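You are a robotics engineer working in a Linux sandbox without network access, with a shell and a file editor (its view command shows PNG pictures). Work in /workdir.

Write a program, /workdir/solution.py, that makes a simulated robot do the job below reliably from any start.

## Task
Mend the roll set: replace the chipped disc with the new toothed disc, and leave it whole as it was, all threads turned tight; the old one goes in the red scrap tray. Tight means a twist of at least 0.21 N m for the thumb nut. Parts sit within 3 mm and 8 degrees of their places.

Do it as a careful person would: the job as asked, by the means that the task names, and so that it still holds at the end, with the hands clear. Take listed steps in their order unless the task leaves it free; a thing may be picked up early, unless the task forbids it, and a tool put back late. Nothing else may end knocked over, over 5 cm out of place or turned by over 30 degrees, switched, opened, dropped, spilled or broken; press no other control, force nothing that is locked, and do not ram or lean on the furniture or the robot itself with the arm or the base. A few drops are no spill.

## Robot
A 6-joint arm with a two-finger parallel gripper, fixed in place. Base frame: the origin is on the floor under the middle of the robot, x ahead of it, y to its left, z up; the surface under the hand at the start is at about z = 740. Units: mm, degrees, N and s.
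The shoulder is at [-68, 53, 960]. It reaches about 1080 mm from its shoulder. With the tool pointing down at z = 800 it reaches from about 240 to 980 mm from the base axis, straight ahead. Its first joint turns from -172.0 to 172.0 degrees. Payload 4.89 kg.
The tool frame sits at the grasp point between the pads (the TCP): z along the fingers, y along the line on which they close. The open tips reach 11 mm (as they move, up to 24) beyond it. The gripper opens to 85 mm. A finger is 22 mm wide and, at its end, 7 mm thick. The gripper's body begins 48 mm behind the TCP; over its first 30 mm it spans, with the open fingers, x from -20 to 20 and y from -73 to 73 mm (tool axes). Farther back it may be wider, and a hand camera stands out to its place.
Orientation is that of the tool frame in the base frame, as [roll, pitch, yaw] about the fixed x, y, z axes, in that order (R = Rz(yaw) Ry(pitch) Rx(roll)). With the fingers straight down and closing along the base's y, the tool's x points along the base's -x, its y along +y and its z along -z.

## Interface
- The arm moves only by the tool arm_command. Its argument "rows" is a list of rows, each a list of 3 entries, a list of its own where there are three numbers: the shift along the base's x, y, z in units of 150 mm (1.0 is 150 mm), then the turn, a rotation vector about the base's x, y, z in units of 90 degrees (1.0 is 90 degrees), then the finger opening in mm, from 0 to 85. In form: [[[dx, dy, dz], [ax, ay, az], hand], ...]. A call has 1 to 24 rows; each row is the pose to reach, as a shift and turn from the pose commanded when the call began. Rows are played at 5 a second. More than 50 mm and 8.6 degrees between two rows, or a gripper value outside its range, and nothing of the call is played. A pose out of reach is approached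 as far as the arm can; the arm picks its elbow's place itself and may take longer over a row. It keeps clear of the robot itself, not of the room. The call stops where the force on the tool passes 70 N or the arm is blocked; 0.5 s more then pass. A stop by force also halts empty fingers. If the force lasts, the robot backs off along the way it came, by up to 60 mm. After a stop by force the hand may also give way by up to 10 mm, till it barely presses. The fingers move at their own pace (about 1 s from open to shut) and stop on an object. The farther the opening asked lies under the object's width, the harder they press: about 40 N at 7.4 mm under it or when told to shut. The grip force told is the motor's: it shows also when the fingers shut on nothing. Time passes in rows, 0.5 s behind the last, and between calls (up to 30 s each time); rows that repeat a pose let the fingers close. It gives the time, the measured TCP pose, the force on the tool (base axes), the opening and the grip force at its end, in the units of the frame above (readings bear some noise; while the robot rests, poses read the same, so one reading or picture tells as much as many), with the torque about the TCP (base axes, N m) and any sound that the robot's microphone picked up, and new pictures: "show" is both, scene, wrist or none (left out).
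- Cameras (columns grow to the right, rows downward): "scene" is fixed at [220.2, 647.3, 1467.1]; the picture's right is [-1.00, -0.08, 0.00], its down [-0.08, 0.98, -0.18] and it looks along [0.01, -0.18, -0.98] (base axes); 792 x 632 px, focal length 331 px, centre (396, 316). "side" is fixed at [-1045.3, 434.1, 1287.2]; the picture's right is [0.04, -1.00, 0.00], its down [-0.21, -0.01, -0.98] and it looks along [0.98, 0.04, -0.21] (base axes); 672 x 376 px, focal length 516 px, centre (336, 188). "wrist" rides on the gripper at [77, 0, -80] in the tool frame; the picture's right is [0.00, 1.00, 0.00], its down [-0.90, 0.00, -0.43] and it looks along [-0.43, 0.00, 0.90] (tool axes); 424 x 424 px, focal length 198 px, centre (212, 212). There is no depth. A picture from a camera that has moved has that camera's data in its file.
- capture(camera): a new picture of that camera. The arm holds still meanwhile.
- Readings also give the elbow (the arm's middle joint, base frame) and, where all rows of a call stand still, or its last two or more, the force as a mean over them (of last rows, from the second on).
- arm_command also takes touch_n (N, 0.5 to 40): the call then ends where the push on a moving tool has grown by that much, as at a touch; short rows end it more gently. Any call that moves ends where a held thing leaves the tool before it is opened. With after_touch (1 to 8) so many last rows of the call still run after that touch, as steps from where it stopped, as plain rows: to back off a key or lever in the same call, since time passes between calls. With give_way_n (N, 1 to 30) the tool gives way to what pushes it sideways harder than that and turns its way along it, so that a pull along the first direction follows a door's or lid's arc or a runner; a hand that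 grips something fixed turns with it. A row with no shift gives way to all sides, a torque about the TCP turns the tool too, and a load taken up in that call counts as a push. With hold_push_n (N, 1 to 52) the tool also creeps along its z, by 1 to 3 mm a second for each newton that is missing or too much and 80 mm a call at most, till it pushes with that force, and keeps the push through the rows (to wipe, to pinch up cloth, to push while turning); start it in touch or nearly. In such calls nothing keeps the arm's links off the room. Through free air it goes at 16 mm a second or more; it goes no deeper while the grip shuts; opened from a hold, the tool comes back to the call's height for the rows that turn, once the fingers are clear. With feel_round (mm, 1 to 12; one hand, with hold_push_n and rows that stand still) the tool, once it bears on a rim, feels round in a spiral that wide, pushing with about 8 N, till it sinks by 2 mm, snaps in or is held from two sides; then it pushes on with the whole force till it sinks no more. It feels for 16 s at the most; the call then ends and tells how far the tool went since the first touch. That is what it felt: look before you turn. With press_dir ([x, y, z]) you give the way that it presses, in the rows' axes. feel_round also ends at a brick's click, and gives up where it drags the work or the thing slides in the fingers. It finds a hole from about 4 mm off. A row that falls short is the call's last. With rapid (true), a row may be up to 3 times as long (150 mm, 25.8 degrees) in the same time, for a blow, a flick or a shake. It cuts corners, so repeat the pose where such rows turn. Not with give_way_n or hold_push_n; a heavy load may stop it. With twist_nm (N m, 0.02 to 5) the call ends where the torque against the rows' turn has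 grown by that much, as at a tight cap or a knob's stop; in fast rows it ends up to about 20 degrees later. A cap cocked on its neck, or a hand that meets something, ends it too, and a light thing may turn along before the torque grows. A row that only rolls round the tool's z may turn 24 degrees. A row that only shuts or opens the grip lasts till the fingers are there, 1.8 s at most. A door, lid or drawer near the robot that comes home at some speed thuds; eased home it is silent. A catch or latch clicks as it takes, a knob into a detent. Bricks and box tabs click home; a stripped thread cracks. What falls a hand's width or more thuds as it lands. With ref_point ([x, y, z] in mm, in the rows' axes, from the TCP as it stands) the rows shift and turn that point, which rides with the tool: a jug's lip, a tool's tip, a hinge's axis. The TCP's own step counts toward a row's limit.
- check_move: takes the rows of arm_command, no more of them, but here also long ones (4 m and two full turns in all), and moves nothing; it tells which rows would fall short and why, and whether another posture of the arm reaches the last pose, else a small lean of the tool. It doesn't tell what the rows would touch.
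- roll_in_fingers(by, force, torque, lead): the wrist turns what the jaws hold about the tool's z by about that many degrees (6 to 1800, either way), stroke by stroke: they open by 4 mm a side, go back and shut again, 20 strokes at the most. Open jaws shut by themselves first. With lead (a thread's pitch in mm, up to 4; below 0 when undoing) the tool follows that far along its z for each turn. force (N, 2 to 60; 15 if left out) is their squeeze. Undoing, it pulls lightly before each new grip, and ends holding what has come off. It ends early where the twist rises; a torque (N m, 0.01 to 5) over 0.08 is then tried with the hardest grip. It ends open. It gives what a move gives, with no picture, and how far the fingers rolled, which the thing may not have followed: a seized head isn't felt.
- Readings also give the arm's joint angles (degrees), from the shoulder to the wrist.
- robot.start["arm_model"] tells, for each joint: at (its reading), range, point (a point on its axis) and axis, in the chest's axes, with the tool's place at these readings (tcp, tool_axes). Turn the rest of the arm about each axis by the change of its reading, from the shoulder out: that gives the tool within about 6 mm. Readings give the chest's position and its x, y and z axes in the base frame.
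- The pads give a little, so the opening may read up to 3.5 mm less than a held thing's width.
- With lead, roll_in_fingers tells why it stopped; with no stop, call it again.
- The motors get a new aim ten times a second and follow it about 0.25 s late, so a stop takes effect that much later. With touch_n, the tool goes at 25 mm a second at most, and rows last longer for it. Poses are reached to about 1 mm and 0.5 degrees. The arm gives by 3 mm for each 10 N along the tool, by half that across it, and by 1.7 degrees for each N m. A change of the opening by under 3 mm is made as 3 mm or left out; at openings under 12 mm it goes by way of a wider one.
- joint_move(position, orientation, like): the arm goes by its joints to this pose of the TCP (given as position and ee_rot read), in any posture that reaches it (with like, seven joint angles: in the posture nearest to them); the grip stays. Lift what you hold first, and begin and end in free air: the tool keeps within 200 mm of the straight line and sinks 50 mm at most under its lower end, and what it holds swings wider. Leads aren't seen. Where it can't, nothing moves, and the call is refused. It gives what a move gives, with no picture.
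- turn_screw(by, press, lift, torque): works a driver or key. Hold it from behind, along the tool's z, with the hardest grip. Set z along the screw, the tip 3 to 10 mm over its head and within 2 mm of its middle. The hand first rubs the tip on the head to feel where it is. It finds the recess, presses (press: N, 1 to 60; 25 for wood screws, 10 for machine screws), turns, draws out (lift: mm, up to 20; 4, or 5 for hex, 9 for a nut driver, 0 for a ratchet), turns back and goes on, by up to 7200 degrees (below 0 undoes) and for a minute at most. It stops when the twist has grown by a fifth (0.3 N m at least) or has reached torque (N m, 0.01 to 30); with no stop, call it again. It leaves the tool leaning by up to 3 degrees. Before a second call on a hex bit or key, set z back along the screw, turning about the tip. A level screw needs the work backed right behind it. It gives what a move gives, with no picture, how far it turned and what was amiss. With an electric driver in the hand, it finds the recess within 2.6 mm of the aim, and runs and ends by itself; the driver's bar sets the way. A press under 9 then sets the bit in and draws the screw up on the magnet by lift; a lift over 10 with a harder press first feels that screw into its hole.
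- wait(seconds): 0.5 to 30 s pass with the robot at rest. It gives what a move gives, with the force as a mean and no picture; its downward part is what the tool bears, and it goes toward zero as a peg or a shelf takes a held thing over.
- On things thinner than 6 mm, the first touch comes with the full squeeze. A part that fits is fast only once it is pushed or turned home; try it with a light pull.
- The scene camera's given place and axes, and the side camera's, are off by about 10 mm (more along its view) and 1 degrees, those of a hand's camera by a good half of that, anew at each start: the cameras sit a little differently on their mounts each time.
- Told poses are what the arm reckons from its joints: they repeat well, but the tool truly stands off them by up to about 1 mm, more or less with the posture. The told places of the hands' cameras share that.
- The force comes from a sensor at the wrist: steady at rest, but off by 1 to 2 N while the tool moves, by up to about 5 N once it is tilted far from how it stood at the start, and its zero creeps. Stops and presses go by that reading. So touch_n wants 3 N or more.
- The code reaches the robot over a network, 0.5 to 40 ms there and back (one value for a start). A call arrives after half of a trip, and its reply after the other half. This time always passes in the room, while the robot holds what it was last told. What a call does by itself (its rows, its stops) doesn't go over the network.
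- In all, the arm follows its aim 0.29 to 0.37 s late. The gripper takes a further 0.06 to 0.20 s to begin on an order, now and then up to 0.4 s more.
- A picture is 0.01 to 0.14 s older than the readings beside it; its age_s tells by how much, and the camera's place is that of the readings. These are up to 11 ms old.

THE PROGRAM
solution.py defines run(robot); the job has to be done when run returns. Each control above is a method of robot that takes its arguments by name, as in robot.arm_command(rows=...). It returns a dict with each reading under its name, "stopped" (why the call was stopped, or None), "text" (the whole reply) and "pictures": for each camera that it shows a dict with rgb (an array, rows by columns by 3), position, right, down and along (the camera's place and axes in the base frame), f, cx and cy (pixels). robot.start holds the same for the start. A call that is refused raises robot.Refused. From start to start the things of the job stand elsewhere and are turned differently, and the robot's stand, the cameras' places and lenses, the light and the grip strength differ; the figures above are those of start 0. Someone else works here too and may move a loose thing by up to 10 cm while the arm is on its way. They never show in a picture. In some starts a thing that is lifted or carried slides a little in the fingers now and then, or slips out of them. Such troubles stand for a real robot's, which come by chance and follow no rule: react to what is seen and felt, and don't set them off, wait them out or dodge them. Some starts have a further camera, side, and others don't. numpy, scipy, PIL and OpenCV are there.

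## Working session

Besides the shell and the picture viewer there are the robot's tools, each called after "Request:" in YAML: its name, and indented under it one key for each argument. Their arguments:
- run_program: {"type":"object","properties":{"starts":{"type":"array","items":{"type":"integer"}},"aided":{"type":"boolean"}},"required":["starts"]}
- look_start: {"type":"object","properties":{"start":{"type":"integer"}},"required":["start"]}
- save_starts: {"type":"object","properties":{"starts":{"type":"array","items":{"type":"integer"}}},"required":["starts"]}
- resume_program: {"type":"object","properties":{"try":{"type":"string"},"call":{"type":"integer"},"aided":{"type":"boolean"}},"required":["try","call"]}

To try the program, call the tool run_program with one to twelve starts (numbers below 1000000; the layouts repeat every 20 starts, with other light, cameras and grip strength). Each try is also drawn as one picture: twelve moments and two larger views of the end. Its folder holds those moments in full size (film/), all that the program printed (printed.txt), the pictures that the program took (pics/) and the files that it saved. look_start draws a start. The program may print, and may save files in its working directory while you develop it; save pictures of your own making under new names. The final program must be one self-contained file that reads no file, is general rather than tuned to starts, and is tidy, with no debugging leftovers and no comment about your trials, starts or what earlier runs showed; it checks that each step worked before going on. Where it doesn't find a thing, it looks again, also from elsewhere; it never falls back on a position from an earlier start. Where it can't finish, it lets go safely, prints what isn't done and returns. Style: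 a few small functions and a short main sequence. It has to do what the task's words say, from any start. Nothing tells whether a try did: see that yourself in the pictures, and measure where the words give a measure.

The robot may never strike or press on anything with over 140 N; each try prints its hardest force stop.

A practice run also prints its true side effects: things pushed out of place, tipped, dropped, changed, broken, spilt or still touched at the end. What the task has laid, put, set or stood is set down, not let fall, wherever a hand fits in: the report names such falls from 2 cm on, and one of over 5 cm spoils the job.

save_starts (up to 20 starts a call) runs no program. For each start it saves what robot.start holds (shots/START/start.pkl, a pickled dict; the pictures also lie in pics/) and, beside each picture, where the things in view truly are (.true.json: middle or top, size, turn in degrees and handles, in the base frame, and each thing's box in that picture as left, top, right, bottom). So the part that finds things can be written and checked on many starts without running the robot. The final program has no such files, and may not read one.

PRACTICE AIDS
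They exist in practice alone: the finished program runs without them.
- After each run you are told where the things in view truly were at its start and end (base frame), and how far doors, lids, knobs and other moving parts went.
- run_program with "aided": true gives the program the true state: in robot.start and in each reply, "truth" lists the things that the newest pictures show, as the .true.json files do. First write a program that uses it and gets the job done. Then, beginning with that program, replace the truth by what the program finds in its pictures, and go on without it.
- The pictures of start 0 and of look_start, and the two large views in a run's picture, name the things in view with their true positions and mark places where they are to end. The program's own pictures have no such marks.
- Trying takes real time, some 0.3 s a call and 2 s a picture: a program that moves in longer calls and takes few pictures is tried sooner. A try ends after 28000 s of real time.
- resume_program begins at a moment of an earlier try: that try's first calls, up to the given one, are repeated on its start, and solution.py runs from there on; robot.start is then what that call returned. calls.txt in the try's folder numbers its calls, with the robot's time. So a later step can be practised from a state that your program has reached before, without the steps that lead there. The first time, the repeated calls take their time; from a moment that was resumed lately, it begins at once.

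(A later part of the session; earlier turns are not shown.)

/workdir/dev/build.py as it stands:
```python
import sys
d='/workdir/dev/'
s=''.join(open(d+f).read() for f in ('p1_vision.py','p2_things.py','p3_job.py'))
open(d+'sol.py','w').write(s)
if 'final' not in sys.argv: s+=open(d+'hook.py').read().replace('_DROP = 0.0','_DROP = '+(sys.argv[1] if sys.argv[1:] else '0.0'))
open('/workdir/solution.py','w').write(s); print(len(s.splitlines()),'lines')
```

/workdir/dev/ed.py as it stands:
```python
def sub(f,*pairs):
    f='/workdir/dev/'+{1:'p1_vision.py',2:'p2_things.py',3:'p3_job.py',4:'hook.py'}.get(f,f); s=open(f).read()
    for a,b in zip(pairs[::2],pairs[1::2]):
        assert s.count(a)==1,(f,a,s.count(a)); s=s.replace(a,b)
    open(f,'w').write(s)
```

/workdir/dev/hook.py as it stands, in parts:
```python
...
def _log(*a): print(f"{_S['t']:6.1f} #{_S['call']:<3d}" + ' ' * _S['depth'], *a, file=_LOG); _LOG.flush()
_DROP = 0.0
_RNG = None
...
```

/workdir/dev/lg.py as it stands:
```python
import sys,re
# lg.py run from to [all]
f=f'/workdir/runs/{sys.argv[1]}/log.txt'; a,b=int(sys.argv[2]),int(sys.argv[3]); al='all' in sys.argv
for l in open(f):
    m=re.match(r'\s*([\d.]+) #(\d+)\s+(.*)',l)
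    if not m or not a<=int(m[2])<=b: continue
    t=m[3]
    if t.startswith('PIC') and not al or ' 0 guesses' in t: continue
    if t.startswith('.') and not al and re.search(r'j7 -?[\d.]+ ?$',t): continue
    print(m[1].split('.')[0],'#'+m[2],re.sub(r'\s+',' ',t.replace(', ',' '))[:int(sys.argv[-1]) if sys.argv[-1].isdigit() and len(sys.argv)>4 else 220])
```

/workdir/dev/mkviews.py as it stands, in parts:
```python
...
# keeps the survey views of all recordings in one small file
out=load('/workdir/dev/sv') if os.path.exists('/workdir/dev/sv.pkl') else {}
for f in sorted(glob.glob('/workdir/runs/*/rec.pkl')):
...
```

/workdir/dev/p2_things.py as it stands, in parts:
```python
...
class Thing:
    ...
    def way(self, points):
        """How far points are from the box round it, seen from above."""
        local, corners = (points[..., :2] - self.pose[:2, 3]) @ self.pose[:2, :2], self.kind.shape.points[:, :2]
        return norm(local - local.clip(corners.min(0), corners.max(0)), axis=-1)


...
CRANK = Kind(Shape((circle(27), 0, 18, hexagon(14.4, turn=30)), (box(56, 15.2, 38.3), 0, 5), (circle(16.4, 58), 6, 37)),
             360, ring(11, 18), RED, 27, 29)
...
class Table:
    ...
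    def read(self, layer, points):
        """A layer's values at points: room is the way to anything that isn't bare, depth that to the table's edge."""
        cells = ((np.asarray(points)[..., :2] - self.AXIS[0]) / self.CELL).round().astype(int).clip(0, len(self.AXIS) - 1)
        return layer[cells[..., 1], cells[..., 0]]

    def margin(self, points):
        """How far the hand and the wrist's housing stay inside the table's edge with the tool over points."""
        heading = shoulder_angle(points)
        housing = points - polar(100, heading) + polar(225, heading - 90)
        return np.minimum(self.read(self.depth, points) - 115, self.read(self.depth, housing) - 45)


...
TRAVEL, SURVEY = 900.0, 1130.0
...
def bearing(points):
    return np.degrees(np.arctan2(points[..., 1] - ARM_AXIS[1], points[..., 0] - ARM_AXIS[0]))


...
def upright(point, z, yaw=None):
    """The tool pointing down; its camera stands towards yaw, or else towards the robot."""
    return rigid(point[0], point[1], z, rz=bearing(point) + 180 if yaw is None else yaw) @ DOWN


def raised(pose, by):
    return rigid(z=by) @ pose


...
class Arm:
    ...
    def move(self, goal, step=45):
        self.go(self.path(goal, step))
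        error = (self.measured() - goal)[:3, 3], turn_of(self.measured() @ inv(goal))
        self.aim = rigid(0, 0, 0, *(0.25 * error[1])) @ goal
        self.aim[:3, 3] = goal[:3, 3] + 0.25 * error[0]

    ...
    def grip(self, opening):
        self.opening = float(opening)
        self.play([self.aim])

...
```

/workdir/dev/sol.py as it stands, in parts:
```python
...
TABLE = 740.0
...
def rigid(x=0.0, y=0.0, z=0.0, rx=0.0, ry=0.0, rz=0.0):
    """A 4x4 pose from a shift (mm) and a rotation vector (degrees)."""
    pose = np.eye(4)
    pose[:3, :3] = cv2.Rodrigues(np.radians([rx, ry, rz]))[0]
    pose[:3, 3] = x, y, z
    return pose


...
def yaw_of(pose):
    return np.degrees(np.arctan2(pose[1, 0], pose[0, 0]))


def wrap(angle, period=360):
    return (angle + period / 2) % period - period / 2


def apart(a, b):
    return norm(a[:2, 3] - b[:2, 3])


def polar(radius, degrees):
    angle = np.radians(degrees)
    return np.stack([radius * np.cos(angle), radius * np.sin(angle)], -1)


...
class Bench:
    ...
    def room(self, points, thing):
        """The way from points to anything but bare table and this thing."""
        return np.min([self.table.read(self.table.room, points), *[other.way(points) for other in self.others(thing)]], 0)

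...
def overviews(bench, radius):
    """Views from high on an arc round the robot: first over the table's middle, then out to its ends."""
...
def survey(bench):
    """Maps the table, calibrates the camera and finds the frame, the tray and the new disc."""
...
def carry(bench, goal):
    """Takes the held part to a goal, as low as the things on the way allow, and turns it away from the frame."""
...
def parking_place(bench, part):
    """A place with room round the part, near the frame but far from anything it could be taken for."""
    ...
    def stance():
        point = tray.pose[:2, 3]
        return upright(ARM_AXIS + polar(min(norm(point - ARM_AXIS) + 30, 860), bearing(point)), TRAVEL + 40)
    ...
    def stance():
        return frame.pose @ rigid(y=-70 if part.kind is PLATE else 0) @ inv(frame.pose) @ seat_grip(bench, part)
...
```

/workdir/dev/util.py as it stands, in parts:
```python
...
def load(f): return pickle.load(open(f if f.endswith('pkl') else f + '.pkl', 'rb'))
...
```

```bash
cd /workdir/dev; cat > e.py <<'E'
from ed import sub
sub(3,'''        elif apart(goal, stance()) < 20 and abs(wrap(yaw_of(goal) - yaw_of(stance()))) < 35:
''','''        elif apart(goal, stance()) < 20:
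''','''    if any(single_quality < 0.7 * quality or apart(single, pose) > 1.5 for single, single_quality in singles):
''','''    if quality < 0.42 or any(each[1] < 0.7 * quality or apart(each[0], pose) > 1.5 for each in singles):
''','''def survey(bench):
    """Maps the table, calibrates the camera and finds the frame, the tray and the new disc."""
    views = overviews(bench, 640)
''','''def survey(bench, radius):
    """Maps the table, calibrates the camera and finds the frame, the tray and the new disc."""
    views, bench.frame.pose = overviews(bench, radius), None
''','''    for _ in range(3):
        try:
            return survey(bench)
''','''    for radius in SURVEY_RADII:
        try:
            return survey(bench, radius)
''','''    for radius in (640, 760, 520):
''','''    for radius in SURVEY_RADII:
''')
sub(2,'''TRAVEL, SURVEY = 900.0, 1130.0
''','''TRAVEL, SURVEY = 900.0, 1130.0
SURVEY_RADII = (640, 760, 520)
''')
E
python3 e.py; python3 build.py; for r in 019_start22 018_start32 018_start40 018_start35 018_start25 019_start28; do echo == $r; cat ../runs/$r/printed.txt | head; grep -n "SETBACK transfer\|SETBACK pick_loose\|SETBACK install" ../runs/$r/log.txt | cut -c1-120; done
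```

```text
1227 lines
== 019_start22
spacing collar: the spacing collar is not seen from close by; trying again
right thumb nut: it is no longer where it was; trying again
end t 857.1 cpu 86
320: 496.6 #228    !! SETBACK pick_loose the spacing collar is not seen from close by
321: 496.6 #228   !! SETBACK pick_loose the spacing collar is not seen from close by
429: 608.5 #301    !! SETBACK pick_loose it is no longer where it was
430: 608.5 #301   !! SETBACK pick_loose it is no longer where it was
== 018_start32
hand crank: it is no longer where it was; trying again
end t 733.5 cpu 60
519: 691.0 #393    !! SETBACK pick_loose it is no longer where it was
520: 691.0 #393   !! SETBACK pick_loose it is no longer where it was
== 018_start40
hand crank: it is no longer where it was; trying again
hand crank: it slipped from the fingers; trying again
end t 791.7 cpu 49
542: 733.1 #417    !! SETBACK pick_loose it is no longer where it was
543: 733.1 #417   !! SETBACK pick_loose it is no longer where it was
569: 751.4 #432   !! SETBACK install it slipped from the fingers
== 018_start35
spacing collar: the fingers did not close on it; trying again
end t 784.8 cpu 67
290: 435.1 #214    !! SETBACK pick_loose the fingers did not close on it
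291: 435.1 #214   !! SETBACK pick_loose the fingers did not close on it
== 018_start25
hand crank: it has slid in the fingers; trying again
end t 760.4 cpu 65
542: 713.6 #411   !! SETBACK install it has slid in the fingers
== 019_start28
spacing collar: it has slid in the fingers; trying again
right thumb nut: it has slid in the fingers; trying again
end t 815.7 cpu 65
325: 451.9 #232   !! SETBACK install it has slid in the fingers
447: 566.8 #316   !! SETBACK install it has slid in the fingers
```

```bash
cd /workdir/dev; python3 lg.py 019_start22 296 306 150; echo; python3 lg.py 018_start32 388 398 150; echo;  python3 lg.py 018_start35 206 222 150; echo; grep -h "= hold" ../runs/018_start25/log.txt ../runs/019_start28/log.txt | cut -c1-110
```

```text
602 #296 > transfer right thumb nut
602 #296 > pick_loose right thumb nut
606 #298 = sightings right thumb nut 1 guesses 0.67 [ 250.17 629.25 740. -104.49]
608 #301 = sightings right thumb nut 1 guesses last moved [-0.13 -1.27 0. 0. 0. -1.32] q 0.04
608 #301 = sightings right thumb nut 3 guesses 0.62 [228.66 632.36 740. 3.27]
608 #301 !! SETBACK pick_loose it is no longer where it was
608 #301 !! SETBACK pick_loose it is no longer where it was
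608 #301 > recover right thumb nut
615 #305 = sightings roll frame 1 guesses 0.71 [357.99 519.36 740. 13.59]
615 #305 = on_seat right thumb nut False rel 0.25 dz -2.9 colour False
615 #305 > pick_loose right thumb nut

685 #388 > transfer hand crank
685 #388 > pick_loose hand crank
688 #390 = sightings hand crank 1 guesses 0.83 [ 229.53 450.48 740. -111.53]
691 #393 = sightings hand crank 1 guesses last moved [ 1.54 -0.68 0. 0. 0. 1.61] q 0.10
691 #393 colour refused (0.7+0.05j) [187.1 338.83 740. 67.53] [108. 83. 72.] (0.26+0.14j)
691 #393 = sightings hand crank 2 guesses 0.70 [ 208.5 391.91 740. -110.59]
691 #393 !! SETBACK pick_loose it is no longer where it was
691 #393 !! SETBACK pick_loose it is no longer where it was
691 #393 > recover hand crank
697 #397 = sightings roll frame 1 guesses 0.80 [424.75 535.53 740. -34.7 ]
697 #397 colour refused (0.7+0.05j) [ 408.33 547.07 821.26 -125.02] [98. 79. 66.] (0.21+0.17j)
697 #397 colour refused (0.7+0.05j) [ 408.33 547.07 821.26 -125.02] [98. 79. 66.] (0.21+0.17j)
697 #397 = on_seat hand crank False rel 0.28 dz -1.7 colour False
697 #397 > pick_loose hand crank

426 #206 > transfer spacing collar
426 #206 > pick_loose spacing collar
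428 #208 = sightings spacing collar 1 guesses 0.84 [219.64 560.27 740. -44.13]
430 #211 = sightings spacing collar 1 guesses 0.87 [ 219.82 560.29 740. -107.28]
435 #214 !! SETBACK pick_loose the fingers did not close on it
435 #214 !! SETBACK pick_loose the fingers did not close on it
435 #214 > recover spacing collar
440 #218 = sightings roll frame 1 guesses 0.80 [447.3 650.74 740. -63.27]
440 #218 = on_seat spacing collar False rel 0.22 dz -0.8 colour True
440 #218 > pick_loose spacing collar
442 #220 = sightings spacing collar 1 guesses last moved [-0.31 0.11 0. 0. 0. -7.31] q 0.03
442 #220 colour refused 0 [128.59 671.37 740. 87.26] [172. 140. 56.] (0.2+0.88j)
442 #220 colour refused 0 [122.35 630.38 740. 84.46] [214. 181. 77.] (0.17+0.82j)
442 #220 colour refused 0 [312.7 531.82 740. 35.13] [151. 69. 67.] (0.75+0.03j)
442 #220 = sightings spacing collar 5 guesses 0.91 [278.21 567.8 740. 13.3 ]
446 #222 = sightings spacing collar 1 guesses 0.86 [ 278.79 568.12 740. -105.27]

 401.1 #202   = hold moved [-0.01  0.01 -0.    0.   -0.   -0.12] q 0.77
 430.9 #223   = hold moved [-0.05 -0.17 -0.   -0.    0.    2.26] q 0.71
 458.9 #243   = hold moved [-0.03 -0.11  0.   -0.    0.    0.04] q 0.72
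 488.8 #264   = hold moved [-0.06 -0.01  0.   -0.   -0.    0.  ] q 0.78
 515.0 #285   = hold moved [-0.02 -0.01  0.    0.    0.    1.19] q 0.63
 609.5 #343   = hold moved [-0.13 -0.04  0.    0.    0.   -5.62] q 0.62
 713.6 #411   = hold moved [ 0.01  0.17  0.   -0.    0.   -1.21] q 0.71
 740.1 #433   = hold moved [ 0.02  0.13  0.    0.    0.   -0.09] q 0.71
 421.8 #211   = hold moved [-0.01 -0.06  0.   -0.    0.   -0.02] q 0.81
 451.9 #232   = hold moved [-0.08 -0.08  0.   -0.   -0.    5.39] q 0.72
 481.7 #254   = hold moved [-0.22 -0.13 -0.    0.   -0.   -1.2 ] q 0.73
 511.4 #274   = hold moved [-0.07 -0.24  0.    0.    0.    0.03] q 0.77
 539.8 #295   = hold moved [-0.09  0.04  0.   -0.   -0.   -0.04] q 0.83
 566.8 #316   = hold moved [ 0.63  0.69  0.   -0.    0.    6.94] q 0.64
 593.3 #338   = hold moved [-0.03 -0.11  0.    0.    0.    0.42] q 0.79
 696.2 #402   = hold moved [-0.    0.01  0.   -0.   -0.   -0.61] q 0.78
 793.4 #459   = hold moved [-0.09 -0.05 -0.    0.   -0.    0.19] q 0.74
```

```bash
cd /workdir/dev; cat >> hook.py <<'E'
_TOPPLE = ()
_park = park
def park(bench, part):
    arm = bench.arm
    if any(n in part.name for n in _TOPPLE) and part.name not in _S.setdefault('toppled', []):
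        _S['toppled'].append(part.name); p = parking_place(bench, part)
        g = upright(p, TABLE + 75, bearing(p) + 180 + _RNG.uniform(-25, 25))
        carry(bench, g); arm.move(g @ rigid(ry=-45) @ rigid(rz=_RNG.uniform(-30, 30) + (80 if part.kind is CRANK else 0)))
        arm.move(rigid(*arm.aim[:3, 3]) @ rigid(0, 0, 0, *(20 * polar(1, bearing(p) - 90)), 0) @ rigid(*-arm.aim[:3, 3]) @ arm.aim)
        _log('TOPPLE', part.name, arm.reading['position'], arm.reading['ee_rot'])
        try: arm.grip(part.kind.width + 22)
        finally:
            held, arm.part = arm.part, None
            arm.move(raised(arm.aim, 60)); arm.move(raised(g, 60))
    return _park(bench, part)
park.__name__ = 'park'
E
cat > build.py <<'E'
import sys
d='/workdir/dev/'
s=''.join(open(d+f).read() for f in ('p1_vision.py','p2_things.py','p3_job.py'))
open(d+'sol.py','w').write(s)
if 'final' not in sys.argv: s+=open(d+'hook.py').read().replace('_DROP = 0.0','_DROP = '+(sys.argv[1] if sys.argv[1:] else '0.0')).replace('_TOPPLE = ()','_TOPPLE = '+repr(sys.argv[2:]))
open('/workdir/solution.py','w').write(s); print(len(s.splitlines()),'lines')
E
python3 build.py 0 crank nut collar disc
```

```text
1243 lines
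```

Request:
run_program:
  starts: [6,41]
  aided: true

```text
start 6: the program ran to its end; ended at 694 s after 360 calls; force stops 1, the hardest at 109 N; side effects: none; picture: runs/020_start6/film.png
truly, at the start (base frame, mm): roll frame middle [384.0, 387.0, 792.0], turned -25.0 degrees; drive gear middle [366.0, 395.0, 761.0], turned -25.0 degrees; drive gear middle [402.0, 378.0, 761.0], turned -15.0 degrees; toothed disc middle [366.0, 395.0, 771.0], turned -25.0 degrees; spacing collar middle [366.0, 395.0, 781.0], turned -25.0 degrees; toothed disc middle [275.0, 656.0, 745.0], turned 87.0 degrees; toothed disc middle [366.0, 395.0, 791.0], turned -25.0 degrees; bearing plate middle [384.0, 387.0, 810.0], turned -25.0 degrees; hand crank middle [354.0, 370.0, 842.0], turned -25.0 degrees; thumb nut middle [315.0, 419.0, 814.0], turned -25.0 degrees; thumb nut middle [453.0, 355.0, 814.0], turned -25.0 degrees; chipped disc middle [402.0, 378.0, 781.0], turned -15.0 degrees; red scrap tray top [728.0, 518.0, 744.0], turned -48.0 degrees
truly, at the end (base frame, mm): roll frame middle [384.0, 387.0, 792.0], turned -25.0 degrees; drive gear middle [366.0, 396.0, 761.0], turned -25.0 degrees; drive gear middle [402.0, 379.0, 761.0], turned -15.0 degrees; toothed disc middle [366.0, 396.0, 771.0], turned -25.0 degrees; spacing collar middle [402.0, 379.0, 771.0], turned -15.0 degrees; spacing collar middle [366.0, 396.0, 781.0], turned -25.0 degrees; toothed disc middle [403.0, 705.0, 745.0], turned 112.0 degrees; toothed disc middle [540.0, 491.0, 745.0], turned -134.0 degrees; spacing collar middle [270.0, 540.0, 745.0], turned -113.0 degrees; bearing plate middle [80.0, 680.0, 753.0], turned -91.0 degrees; hand crank middle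 [164.0, 484.0, 760.0], turned -13.0 degrees; thumb nut middle [430.0, 520.0, 747.0], turned -40.0 degrees; thumb nut middle [70.0, 500.0, 747.0], turned 10.0 degrees; chipped disc middle [729.0, 519.0, 749.0], turned -142.0 degrees; red scrap tray top [728.0, 518.0, 744.0], turned -48.0 degrees; leaflet middle [537.0, 769.0, 873.0], turned -43.0 degrees
hand crank: it slipped from the fingers; trying again
left thumb nut: the arm met something on its way (stopped in row 4: the force on the tool passed its limit at 109 N (the readings are from after the stop); the commanded pose is now the measured one); trying again
right thumb nut: it slipped from the fingers; trying again
upper disc: it slipped from the fingers; trying again
spacing collar: it slipped from the fingers; trying again
spacing collar: it is no longer where it was; trying again
new disc: it slipped from the fingers; trying again
new disc: it has slid in the fingers; trying again
Stopped: the arm met something on its way (stopped in row 4: the arm was blocked (forearm on something outside); the commanded pose is now the measured one). Not done: install the new disc, install the spacing collar, install the upper disc, install the bearing plate, install the right thumb nut, install the left thumb nut, install the hand crank
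end t 694.4 cpu 138

start 41: the program ran to its end; ended at 1348 s after 721 calls; force stops 0; side effects: none; picture: runs/020_start41/film.png
truly, at the start (base frame, mm): roll frame middle [544.0, 613.0, 792.0], turned -34.0 degrees; drive gear middle [527.0, 624.0, 761.0], turned -34.0 degrees; drive gear middle [561.0, 602.0, 761.0], turned -24.0 degrees; toothed disc middle [527.0, 624.0, 771.0], turned -34.0 degrees; spacing collar middle [527.0, 624.0, 781.0], turned -34.0 degrees; toothed disc middle [468.0, 799.0, 745.0], turned 121.0 degrees; toothed disc middle [527.0, 624.0, 791.0], turned -34.0 degrees; bearing plate middle [544.0, 613.0, 810.0], turned -34.0 degrees; hand crank middle [512.0, 601.0, 842.0], turned -34.0 degrees; thumb nut middle [481.0, 655.0, 814.0], turned -34.0 degrees; thumb nut middle [607.0, 571.0, 814.0], turned -34.0 degrees; chipped disc middle [561.0, 602.0, 781.0], turned -24.0 degrees; red scrap tray top [675.0, 429.0, 744.0], turned -27.0 degrees; scrap tray middle [675.0, 429.0, 752.0], turned -27.0 degrees
truly, at the end (base frame, mm): roll frame middle [544.0, 613.0, 792.0], turned -34.0 degrees; drive gear middle [527.0, 624.0, 761.0], turned -34.0 degrees; drive gear middle [560.0, 601.0, 761.0], turned -24.0 degrees; toothed disc middle [527.0, 624.0, 771.0], turned -34.0 degrees; spacing collar middle [527.0, 624.0, 781.0], turned -34.0 degrees; toothed disc middle [560.0, 601.0, 781.0], turned -144.0 degrees; toothed disc middle [527.0, 624.0, 791.0], turned -34.0 degrees; bearing plate middle [544.0, 612.0, 810.0], turned -34.0 degrees; hand crank middle [512.0, 601.0, 842.0], turned -34.0 degrees; thumb nut middle [481.0, 655.0, 814.0], turned 13.0 degrees; thumb nut middle [607.0, 570.0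, 814.0], turned 39.0 degrees; chipped disc middle [676.0, 427.0, 749.0], turned -145.0 degrees; red scrap tray top [675.0, 429.0, 744.0], turned -27.0 degrees; scrap tray middle [675.0, 429.0, 752.0], turned -27.0 degrees; leaflet middle [611.0, 902.0, 873.0], turned -50.0 degrees
hand crank: it slipped from the fingers; trying again
left thumb nut: it slipped from the fingers; trying again
right thumb nut: it slipped from the fingers; trying again
right thumb nut: it is no longer where it was; trying again
upper disc: it slipped from the fingers; trying again
spacing collar: it slipped from the fingers; trying again
new disc: it had to be taken with a leaning hand; trying again
new disc: it slipped from the fingers; trying again
end t 1347.6 cpu 210
```

```bash
cd /workdir/dev; grep -n "TOPPLE\|stand_up\| K[01] .*\[.*\] *$" ../runs/020_start6/log.txt ../runs/020_start41/log.txt | grep -v "last moved" | cut -c9-150 | head -40; grep -n "passed its limit\|blocked" ../runs/020_start6/log.txt | cut -c1-200
```

```text
020_start6/log.txt:67: 118.8 #33   TOPPLE hand crank [169.5, 509.6, 815.2] [117.4, 17.3, -167.0]
020_start6/log.txt:245: 384.9 #168  TOPPLE right thumb nut [70.1, 499.8, 814.7] [-161.4, 62.0, -75.5]
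020_start6/log.txt:264: 399.9 #177    = sightings right thumb nut 1 guesses K1 0.60 [ 75.51 540.12 740.     2.29]
020_start6/log.txt:270: 402.3 #179    = sightings right thumb nut 1 guesses K1 0.64 [ 75.74 539.26 740.   -82.01]
020_start6/log.txt:277: 405.5 #182    = sightings right thumb nut 1 guesses K1 0.59 [ 75.49 540.64 740.   -86.1 ]
020_start6/log.txt:278: 405.5 #182    = sightings right thumb nut 1 guesses K1 0.59 [ 75.49 540.64 740.    24.02]
020_start6/log.txt:332: 473.9 #222  TOPPLE upper disc [539.8, 489.7, 815.3] [-142.3, 56.9, -105.1]
020_start6/log.txt:349: 490.2 #231    = sightings upper disc 6 guesses K0 0.57 [627.76 575.32 740.   125.36]
020_start6/log.txt:361: 500.4 #235     = sightings upper disc 1 guesses K0 0.75 [625.57 575.06 740.   135.03]
020_start6/log.txt:366: 501.9 #237    = sightings upper disc 6 guesses K0 0.81 [638.57 566.12 740.   -43.19] 0.81 [627.64 576.39 740.   136.81
020_start6/log.txt:404: 545.7 #264  TOPPLE spacing collar [270.0, 539.8, 815.5] [174.9, 64.3, -106.9]
020_start41/log.txt:65: 140.0 #33   TOPPLE hand crank [450.1, 460.3, 814.9] [120.6, 33.3, 160.4]
020_start41/log.txt:82: 154.3 #42     = sightings hand crank 2 guesses K0 0.86 [501.81 473.95 740.   -75.32]
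020_start41/log.txt:89: 165.0 #44     = sightings hand crank 1 guesses K0 0.74 [501.74 473.88 740.   -74.97]
020_start41/log.txt:97: 171.8 #47     = sightings hand crank 1 guesses K0 0.70 [502.1  474.14 740.   -75.2 ]
020_start41/log.txt:105: 180.8 #51   > stand_up hand crank
020_start41/log.txt:116: 195.2 #59    = sightings hand crank 1 guesses K0 0.71 [213.83 723.29 740.   -12.04]
020_start41/log.txt:214: 350.6 #129  TOPPLE left thumb nut [410.4, 550.0, 814.7] [-157.5, 61.9, -82.2]
020_start41/log.txt:233: 364.1 #138    = sightings left thumb nut 1 guesses K1 0.81 [419.95 533.38 740.    18.26]
020_start41/log.txt:241: 368.3 #141    = sightings left thumb nut 1 guesses K1 0.66 [420.01 533.63 740.   -75.21]
020_start41/log.txt:247: 376.1 #145  > stand_up left thumb nut
020_start41/log.txt:259: 389.3 #153   = sightings left thumb nut 1 guesses K1 0.79 [213.82 724.22 740.   -10.85]
020_start41/log.txt:276: 414.0 #165    = sightings left thumb nut 6 guesses K0 0.69 [250.   713.68 740.    -9.89] 0.51 [248.26 705.93 740.   -
020_start41/log.txt:283: 418.6 #167    = sightings left thumb nut 1 guesses K0 0.72 [249.8  714.44 740.    -9.8 ]
020_start41/log.txt:291: 421.1 #170    = sightings left thumb nut 1 guesses K0 0.70 [249.71 714.47 740.    -9.88]
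020_start41/log.txt:299: 426.6 #174  > stand_up left thumb nut
020_start41/log.txt:310: 436.0 #182   = sightings left thumb nut 1 guesses K0 0.72 [213.63 722.69 740.   -11.6 ]
020_start41/log.txt:331: 456.9 #194    = sightings left thumb nut 1 guesses K1 0.70 [236.65 717.85 740.    -1.31]
020_start41/log.txt:337: 461.1 #196    = sightings left thumb nut 1 guesses K1 0.66 [237.4  718.88 740.     3.65]
020_start41/log.txt:344: 464.4 #199    = sightings left thumb nut 1 guesses K1 0.56 [237.5  720.56 740.    -1.95]
020_start41/log.txt:345: 464.4 #199    = sightings left thumb nut 1 guesses K1 0.56 [237.51 720.57 740.    16.9 ]
020_start41/log.txt:408: 579.1 #253  TOPPLE right thumb nut [530.1, 349.7, 815.2] [155.3, 61.4, 174.0]
020_start41/log.txt:427: 595.2 #262    = sightings right thumb nut 1 guesses K1 0.84 [517.62 360.74 740.    13.3 ]
020_start41/log.txt:435: 599.1 #265    = sightings right thumb nut 1 guesses K1 0.75 [518.03 360.57 740.   161.92]
020_start41/log.txt:441: 607.0 #269  > stand_up right thumb nut
020_start41/log.txt:455: 626.8 #279   = sightings right thumb nut 1 guesses K1 0.78 [214.13 723.45 740.   -12.57]
020_start41/log.txt:479: 654.1 #293    = sightings right thumb nut 1 guesses K0 0.58 [251.96 719.52 740.   -12.7 ]
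020_start41/log.txt:480: 654.1 #293    = sightings right thumb nut 6 guesses K0 0.59 [251.98 719.53 740.   -12.54]
020_start41/log.txt:506: 673.3 #302    = sightings right thumb nut 1 guesses K0 0.71 [251.84 719.46 740.   -13.6 ]
020_start41/log.txt:514: 679.0 #305    = sightings right thumb nut 1 guesses K0 0.68 [251.52 719.76 740.   -12.8 ]
163: 261.7 #101  . 4  [429.5, 520.0, 834.1] [177.2, 57.5, -147.3] F [0.5, 0.0, 1.7] T 0.19 w 30.0 33.3 j7 7.0 stopped in row 4: the force on the tool passed its limit at 109 N (the readings are from a
564: 689.6 #357   . 4  [398.8, 649.3, 817.6] [176.2, 57.5, -109.8] F [1.4, -0.1, 0.0] T 0.3 w 47.7 30.0 j7 -15.7 stopped in row 4: the arm was blocked (forearm on something outside); the commanded pos
566: 690.8 #358  . 2  [399.2, 649.9, 819.8] [176.6, 57.9, -109.5] F [2.0, 0.5, -0.5] T 0.36 w 47.7 30.5 j7 -15.7 stopped in row 2: the arm was blocked (forearm on something outside); the commanded pos
```

View /workdir/runs/020_start6/film.png

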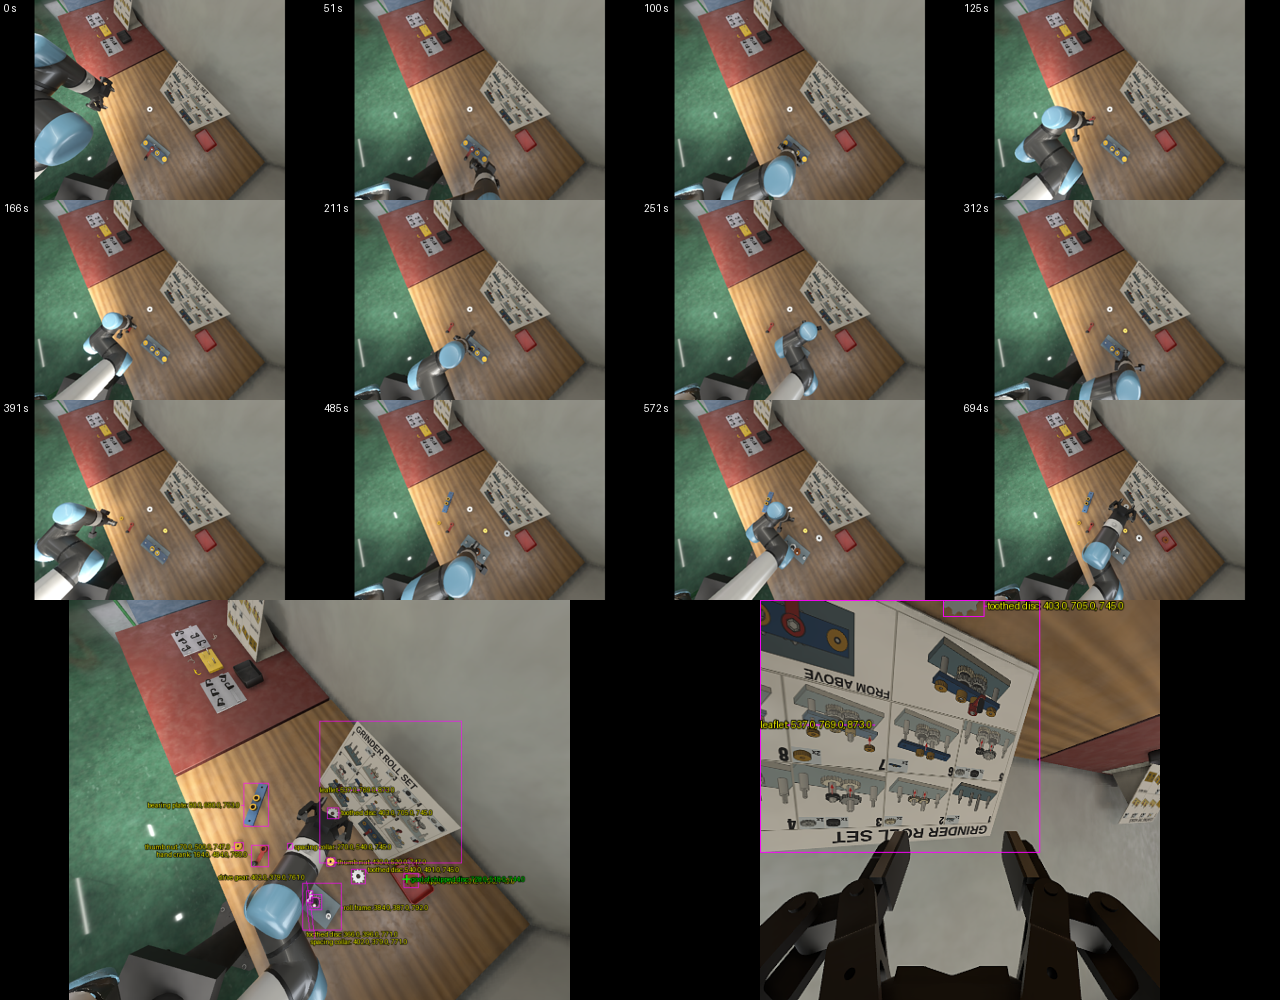

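```bash
cd /workdir/dev; python3 lg.py 020_start41 129 215 150 | grep -v "last moved\|roll frame" | cut -c1-150; python3 - <<'E'
from util import *
d=load('/workdir/runs/020_start41/rec'); last=None
for i,c in enumerate(d['calls'][128:330],128):
    T=[t for t in c[2].get('truth',[]) if t['name']=='thumb nut' and t['centre'][2]<790]
    s=str([{k:v for k,v in t.items() if k in('centre','size','turn','up','tilt')} for t in T])
    if T and s!=last: print(i,s[:230]); last=s
E
```

```text
350 #129 TOPPLE left thumb nut [410.4 550.0 814.7] [-157.5 61.9 -82.2]
355 #132 > recover left thumb nut
360 #136 = on_seat left thumb nut False rel 0.26 dz -2.5 colour False
360 #136 > pick_loose left thumb nut
364 #138 = sightings left thumb nut 1 guesses 0.71 [419.5 532.79 740. 10.78]
364 #138 = sightings left thumb nut 1 guesses K1 0.81 [419.95 533.38 740. 18.26]
368 #141 = sightings left thumb nut 1 guesses 0.41 [419.03 532.58 740. -72.11]
368 #141 = sightings left thumb nut 3 guesses 0.43 [419.03 532.57 740. 27.15]
368 #141 = sightings left thumb nut 1 guesses K1 0.66 [420.01 533.63 740. -75.21]
376 #145 = pick_loose left thumb nut hold [ -0.21 -0.26 -25.48 0.11 0.15 59.98] moved [ 0.24 0.32 0. 0. 0. -1.42] q 0.60
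376 #145 > stand_up left thumb nut
385 #149 . 10 {'touch_n': 4} [214.0 724.4 765.5] [179.8 -0.1 -72.2] F [-1.4 0.0 0.4] T 0.01 w 29.6 34.1 j7 -40.2 stopped in row 9: the force on the to
389 #153 = sightings left thumb nut 1 guesses 0.69 [214.16 723.14 740. -10.2 ]
389 #153 = sightings left thumb nut 1 guesses K1 0.79 [213.82 724.22 740. -10.85]
405 #160 . 19 {'touch_n': 4} [223.9 722.6 765.6] [-179.8 -59.8 -10.8] F [0.0 -0.7 -0.1] T 0.17 w 29.1 29.9 j7 -82.9 stopped in row 13: the force on th
408 #162 > pick_loose left thumb nut
414 #165 = sightings left thumb nut 1 guesses 0.42 [251.91 716.18 740. 12.87]
414 #165 = sightings left thumb nut 6 guesses K0 0.69 [250. 713.68 740. -9.89] 0.51 [248.26 705.93 740. -16.96]
418 #167 = sightings left thumb nut 1 guesses K0 0.72 [249.8 714.44 740. -9.8 ]
421 #170 = sightings left thumb nut 1 guesses K0 0.70 [249.71 714.47 740. -9.88]
426 #174 = pick_loose left thumb nut hold [ 0.21 -0.39 -25.81 0.21 0.04 -0.07] moved [0.27 0.57 0. 0. 0. 0.1 ] q 0.58
426 #174 > stand_up left thumb nut
432 #178 . 10 {'touch_n': 4} [213.8 724.8 765.6] [179.9 0.0 -11.9] F [0.0 -0.6 0.8] T 0.0 w 29.1 32.2 j7 -100.5 stopped in row 9: the force on the too
436 #182 = sightings left thumb nut 1 guesses K0 0.72 [213.63 722.69 740. -11.6 ]
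450 #189 . 19 {'touch_n': 4} [224.2 720.8 763.1] [-180.0 -59.9 -11.7] F [0.5 -0.8 0.4] T 0.18 w 29.6 34.7 j7 -80.7 stopped in row 14: the force on the
453 #191 > pick_loose left thumb nut
456 #194 = sightings left thumb nut 4 guesses 0.83 [237.32 717.71 740. 2.62]
456 #194 = sightings left thumb nut 1 guesses K1 0.70 [236.65 717.85 740. -1.31]
461 #196 = sightings left thumb nut 1 guesses 0.76 [237.4 717.77 740. 1.11]
461 #196 = sightings left thumb nut 1 guesses K1 0.66 [237.4 718.88 740. 3.65]
464 #199 = sightings left thumb nut 1 guesses 0.74 [237.53 718.25 740. 1.67]
464 #199 = sightings left thumb nut 1 guesses K1 0.56 [237.5 720.56 740. -1.95]
464 #199 = sightings left thumb nut 1 guesses K1 0.56 [237.51 720.57 740. 16.9 ]
472 #203 = pick_loose left thumb nut hold [ 0.08 0.04 -25.87 0.02 0.27 87.23] moved [ 0.43 -0.01 0. 0. 0. -2.85] q 0.72
472 #203 > park left thumb nut
480 #207 . 10 {'touch_n': 4} [410.2 550.6 765.6] [-179.8 -0.1 -122.5] F [-1.0 -0.3 0.3] T 0.01 w 29.1 31.2 j7 -11.8 stopped in row 9: the force on the
484 #211 = sightings left thumb nut 1 guesses 0.76 [410.31 550.19 740. -33.55]
484 #211 > transfer right thumb nut
484 #211 > pick_seated right thumb nut
487 #213 = on_seat right thumb nut True rel 1.02 dz 0.8 colour True
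143 [{'centre': [420.0, 533.0, 747.0], 'size': [30.0, 30.0, 14.0], 'tilt': 180}]
145 [{'centre': [214.0, 724.0, 763.0], 'size': [30.0, 30.0, 14.0], 'tilt': 180}]
148 [{'centre': [214.0, 724.0, 747.0], 'size': [30.0, 30.0, 14.0], 'tilt': 180}]
157 [{'centre': [213.0, 724.0, 769.0], 'size': [30.0, 30.0, 14.0], 'tilt': 179}]
158 [{'centre': [245.0, 718.0, 780.0], 'size': [30.0, 30.0, 14.0], 'tilt': 90}]
159 [{'centre': [245.0, 718.0, 755.0], 'size': [30.0, 30.0, 14.0], 'tilt': 90}]
160 [{'centre': [245.0, 715.0, 755.0], 'size': [30.0, 30.0, 14.0], 'tilt': 90}]
172 [{'centre': [245.0, 716.0, 755.0], 'size': [30.0, 30.0, 14.0], 'tilt': 90}]
174 [{'centre': [209.0, 725.0, 771.0], 'size': [30.0, 30.0, 14.0], 'tilt': 90}]
175 [{'centre': [209.0, 726.0, 771.0], 'size': [30.0, 30.0, 14.0], 'tilt': 90}]
177 [{'centre': [209.0, 726.0, 755.0], 'size': [30.0, 30.0, 14.0], 'tilt': 90}]
178 [{'centre': [208.0, 724.0, 755.0], 'size': [30.0, 30.0, 14.0], 'tilt': 90}]
186 [{'centre': [208.0, 724.0, 777.0], 'size': [30.0, 30.0, 14.0], 'tilt': 90}]
187 [{'centre': [237.0, 718.0, 775.0], 'size': [30.0, 30.0, 14.0], 'tilt': 0}]
188 [{'centre': [238.0, 718.0, 747.0], 'size': [30.0, 30.0, 14.0], 'tilt': 0}]
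203 [{'centre': [238.0, 718.0, 763.0], 'size': [30.0, 30.0, 14.0], 'tilt': 0}]
204 [{'centre': [410.0, 550.0, 763.0], 'size': [30.0, 30.0, 14.0], 'tilt': 0}]
206 [{'centre': [410.0, 550.0, 747.0], 'size': [30.0, 30.0, 14.0], 'tilt': 0}]
247 [{'centre': [410.0, 550.0, 747.0], 'size': [30.0, 30.0, 14.0], 'tilt': 0}, {'centre': [530.0, 349.0, 782.0], 'size': [30.0, 30.0, 14.0], 'tilt': 0}]
248 [{'centre': [410.0, 550.0, 747.0], 'size': [30.0, 30.0, 14.0], 'tilt': 0}, {'centre': [530.0, 349.0, 763.0], 'size': [30.0, 30.0, 14.0], 'tilt': 0}]
249 [{'centre': [410.0, 550.0, 747.0], 'size': [30.0, 30.0, 14.0], 'tilt': 0}]
267 [{'centre': [410.0, 550.0, 747.0], 'size': [30.0, 30.0, 14.0], 'tilt': 0}, {'centre': [518.0, 360.0, 747.0], 'size': [30.0, 30.0, 14.0], 'tilt': 180}]
269 [{'centre': [410.0, 550.0, 747.0], 'size': [30.0, 30.0, 14.0], 'tilt': 0}, {'centre': [255.0, 674.0, 764.0], 'size': [30.0, 30.0, 14.0], 'tilt': 180}]
270 [{'centre': [410.0, 550.0, 747.0], 'size': [30.0, 30.0, 14.0], 'tilt': 0}, {'centre': [214.0, 723.0, 763.0], 'size': [30.0, 30.0, 14.0], 'tilt': 180}]
271 [{'centre': [410.0, 550.0, 747.0], 'size': [30.0, 30.0, 14.0], 'tilt': 0}, {'centre': [214.0, 724.0, 763.0], 'size': [30.0, 30.0, 14.0], 'tilt': 180}]
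274 [{'centre': [410.0, 550.0, 747.0], 'size': [30.0, 30.0, 14.0], 'tilt': 0}, {'centre': [214.0, 724.0, 747.0], 'size': [30.0, 30.0, 14.0], 'tilt': 180}]
283 [{'centre': [410.0, 550.0, 747.0], 'size': [30.0, 30.0, 14.0], 'tilt': 0}, {'centre': [214.0, 723.0, 768.0], 'size': [30.0, 30.0, 14.0], 'tilt': 180}]
284 [{'centre': [410.0, 550.0, 747.0], 'size': [30.0, 30.0, 14.0], 'tilt': 0}, {'centre': [245.0, 717.0, 780.0], 'size': [30.0, 30.0, 14.0], 'tilt': 90}]
285 [{'centre': [410.0, 550.0, 747.0], 'size': [30.0, 30.0, 14.0], 'tilt': 0}, {'centre': [246.0, 717.0, 755.0], 'size': [30.0, 30.0, 14.0], 'tilt': 90}]
286 [{'centre': [410.0, 550.0, 747.0], 'size': [30.0, 30.0, 14.0], 'tilt': 0}, {'centre': [247.0, 721.0, 755.0], 'size': [30.0, 30.0, 14.0], 'tilt': 90}]
307 [{'centre': [410.0, 550.0, 747.0], 'size': [30.0, 30.0, 14.0], 'tilt': 0}, {'centre': [247.0, 720.0, 755.0], 'size': [30.0, 30.0, 14.0], 'tilt': 90}]
309 [{'centre': [410.0, 550.0, 747.0], 'size': [30.0, 30.0, 14.0], 'tilt': 0}, {'centre': [208.0, 725.0, 771.0], 'size': [30.0, 30.0, 14.0], 'tilt': 90}]
312 [{'centre': [410.0, 550.0, 747.0], 'size': [30.0, 30.0, 14.0], 'tilt': 0}, {'centre': [209.0, 724.0, 755.0], 'size': [30.0, 30.0, 14.0], 'tilt': 90}]
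313 [{'centre': [410.0, 550.0, 747.0], 'size': [30.0, 30.0, 14.0], 'tilt': 0}, {'centre': [210.0, 730.0, 754.0], 'size': [30.0, 30.0, 14.0], 'tilt': 90}]
320 [{'centre': [410.0, 550.0, 747.0], 'size': [30.0, 30.0, 14.0], 'tilt': 0}, {'centre': [210.0, 729.0, 754.0], 'size': [30.0, 30.0, 14.0], 'tilt': 90}]
321 [{'centre': [410.0, 550.0, 747.0], 'size': [30.0, 30.0, 14.0], 'tilt': 0}, {'centre': [211.0, 730.0, 776.0], 'size': [30.0, 30.0, 14.0], 'tilt': 90}]
322 [{'centre': [410.0, 550.0, 747.0], 'size': [30.0, 30.0, 14.0], 'tilt': 0}, {'centre': [240.0, 723.0, 775.0], 'size': [30.0, 30.0, 14.0], 'tilt': 0}]
323 [{'centre': [410.0, 550.0, 747.0], 'size': [30.0, 30.0, 14.0], 'tilt': 0}, {'centre': [240.0, 723.0, 747.0], 'size': [30.0, 30.0, 14.0], 'tilt': 0}]
```

```bash
cd /workdir/dev; cat > e.py <<'E'
from ed import sub
sub(3,'''    room = np.minimum(bench.room(points, part), bench.room(points + 130 * left, part) + 30)
    return points[np.minimum(room, bench.table.margin(points - 120 * left) + 80).argmax()]
''','''    rooms = [bench.room(points, part), bench.room(points + 130 * left, part) + 30,
             bench.frame.way(points + 230 * left), bench.table.margin(points - 120 * left) + 80]
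    return points[np.min(rooms, 0).argmax()]
''')
E
python3 e.py; python3 build.py
```

```text
1244 lines
```

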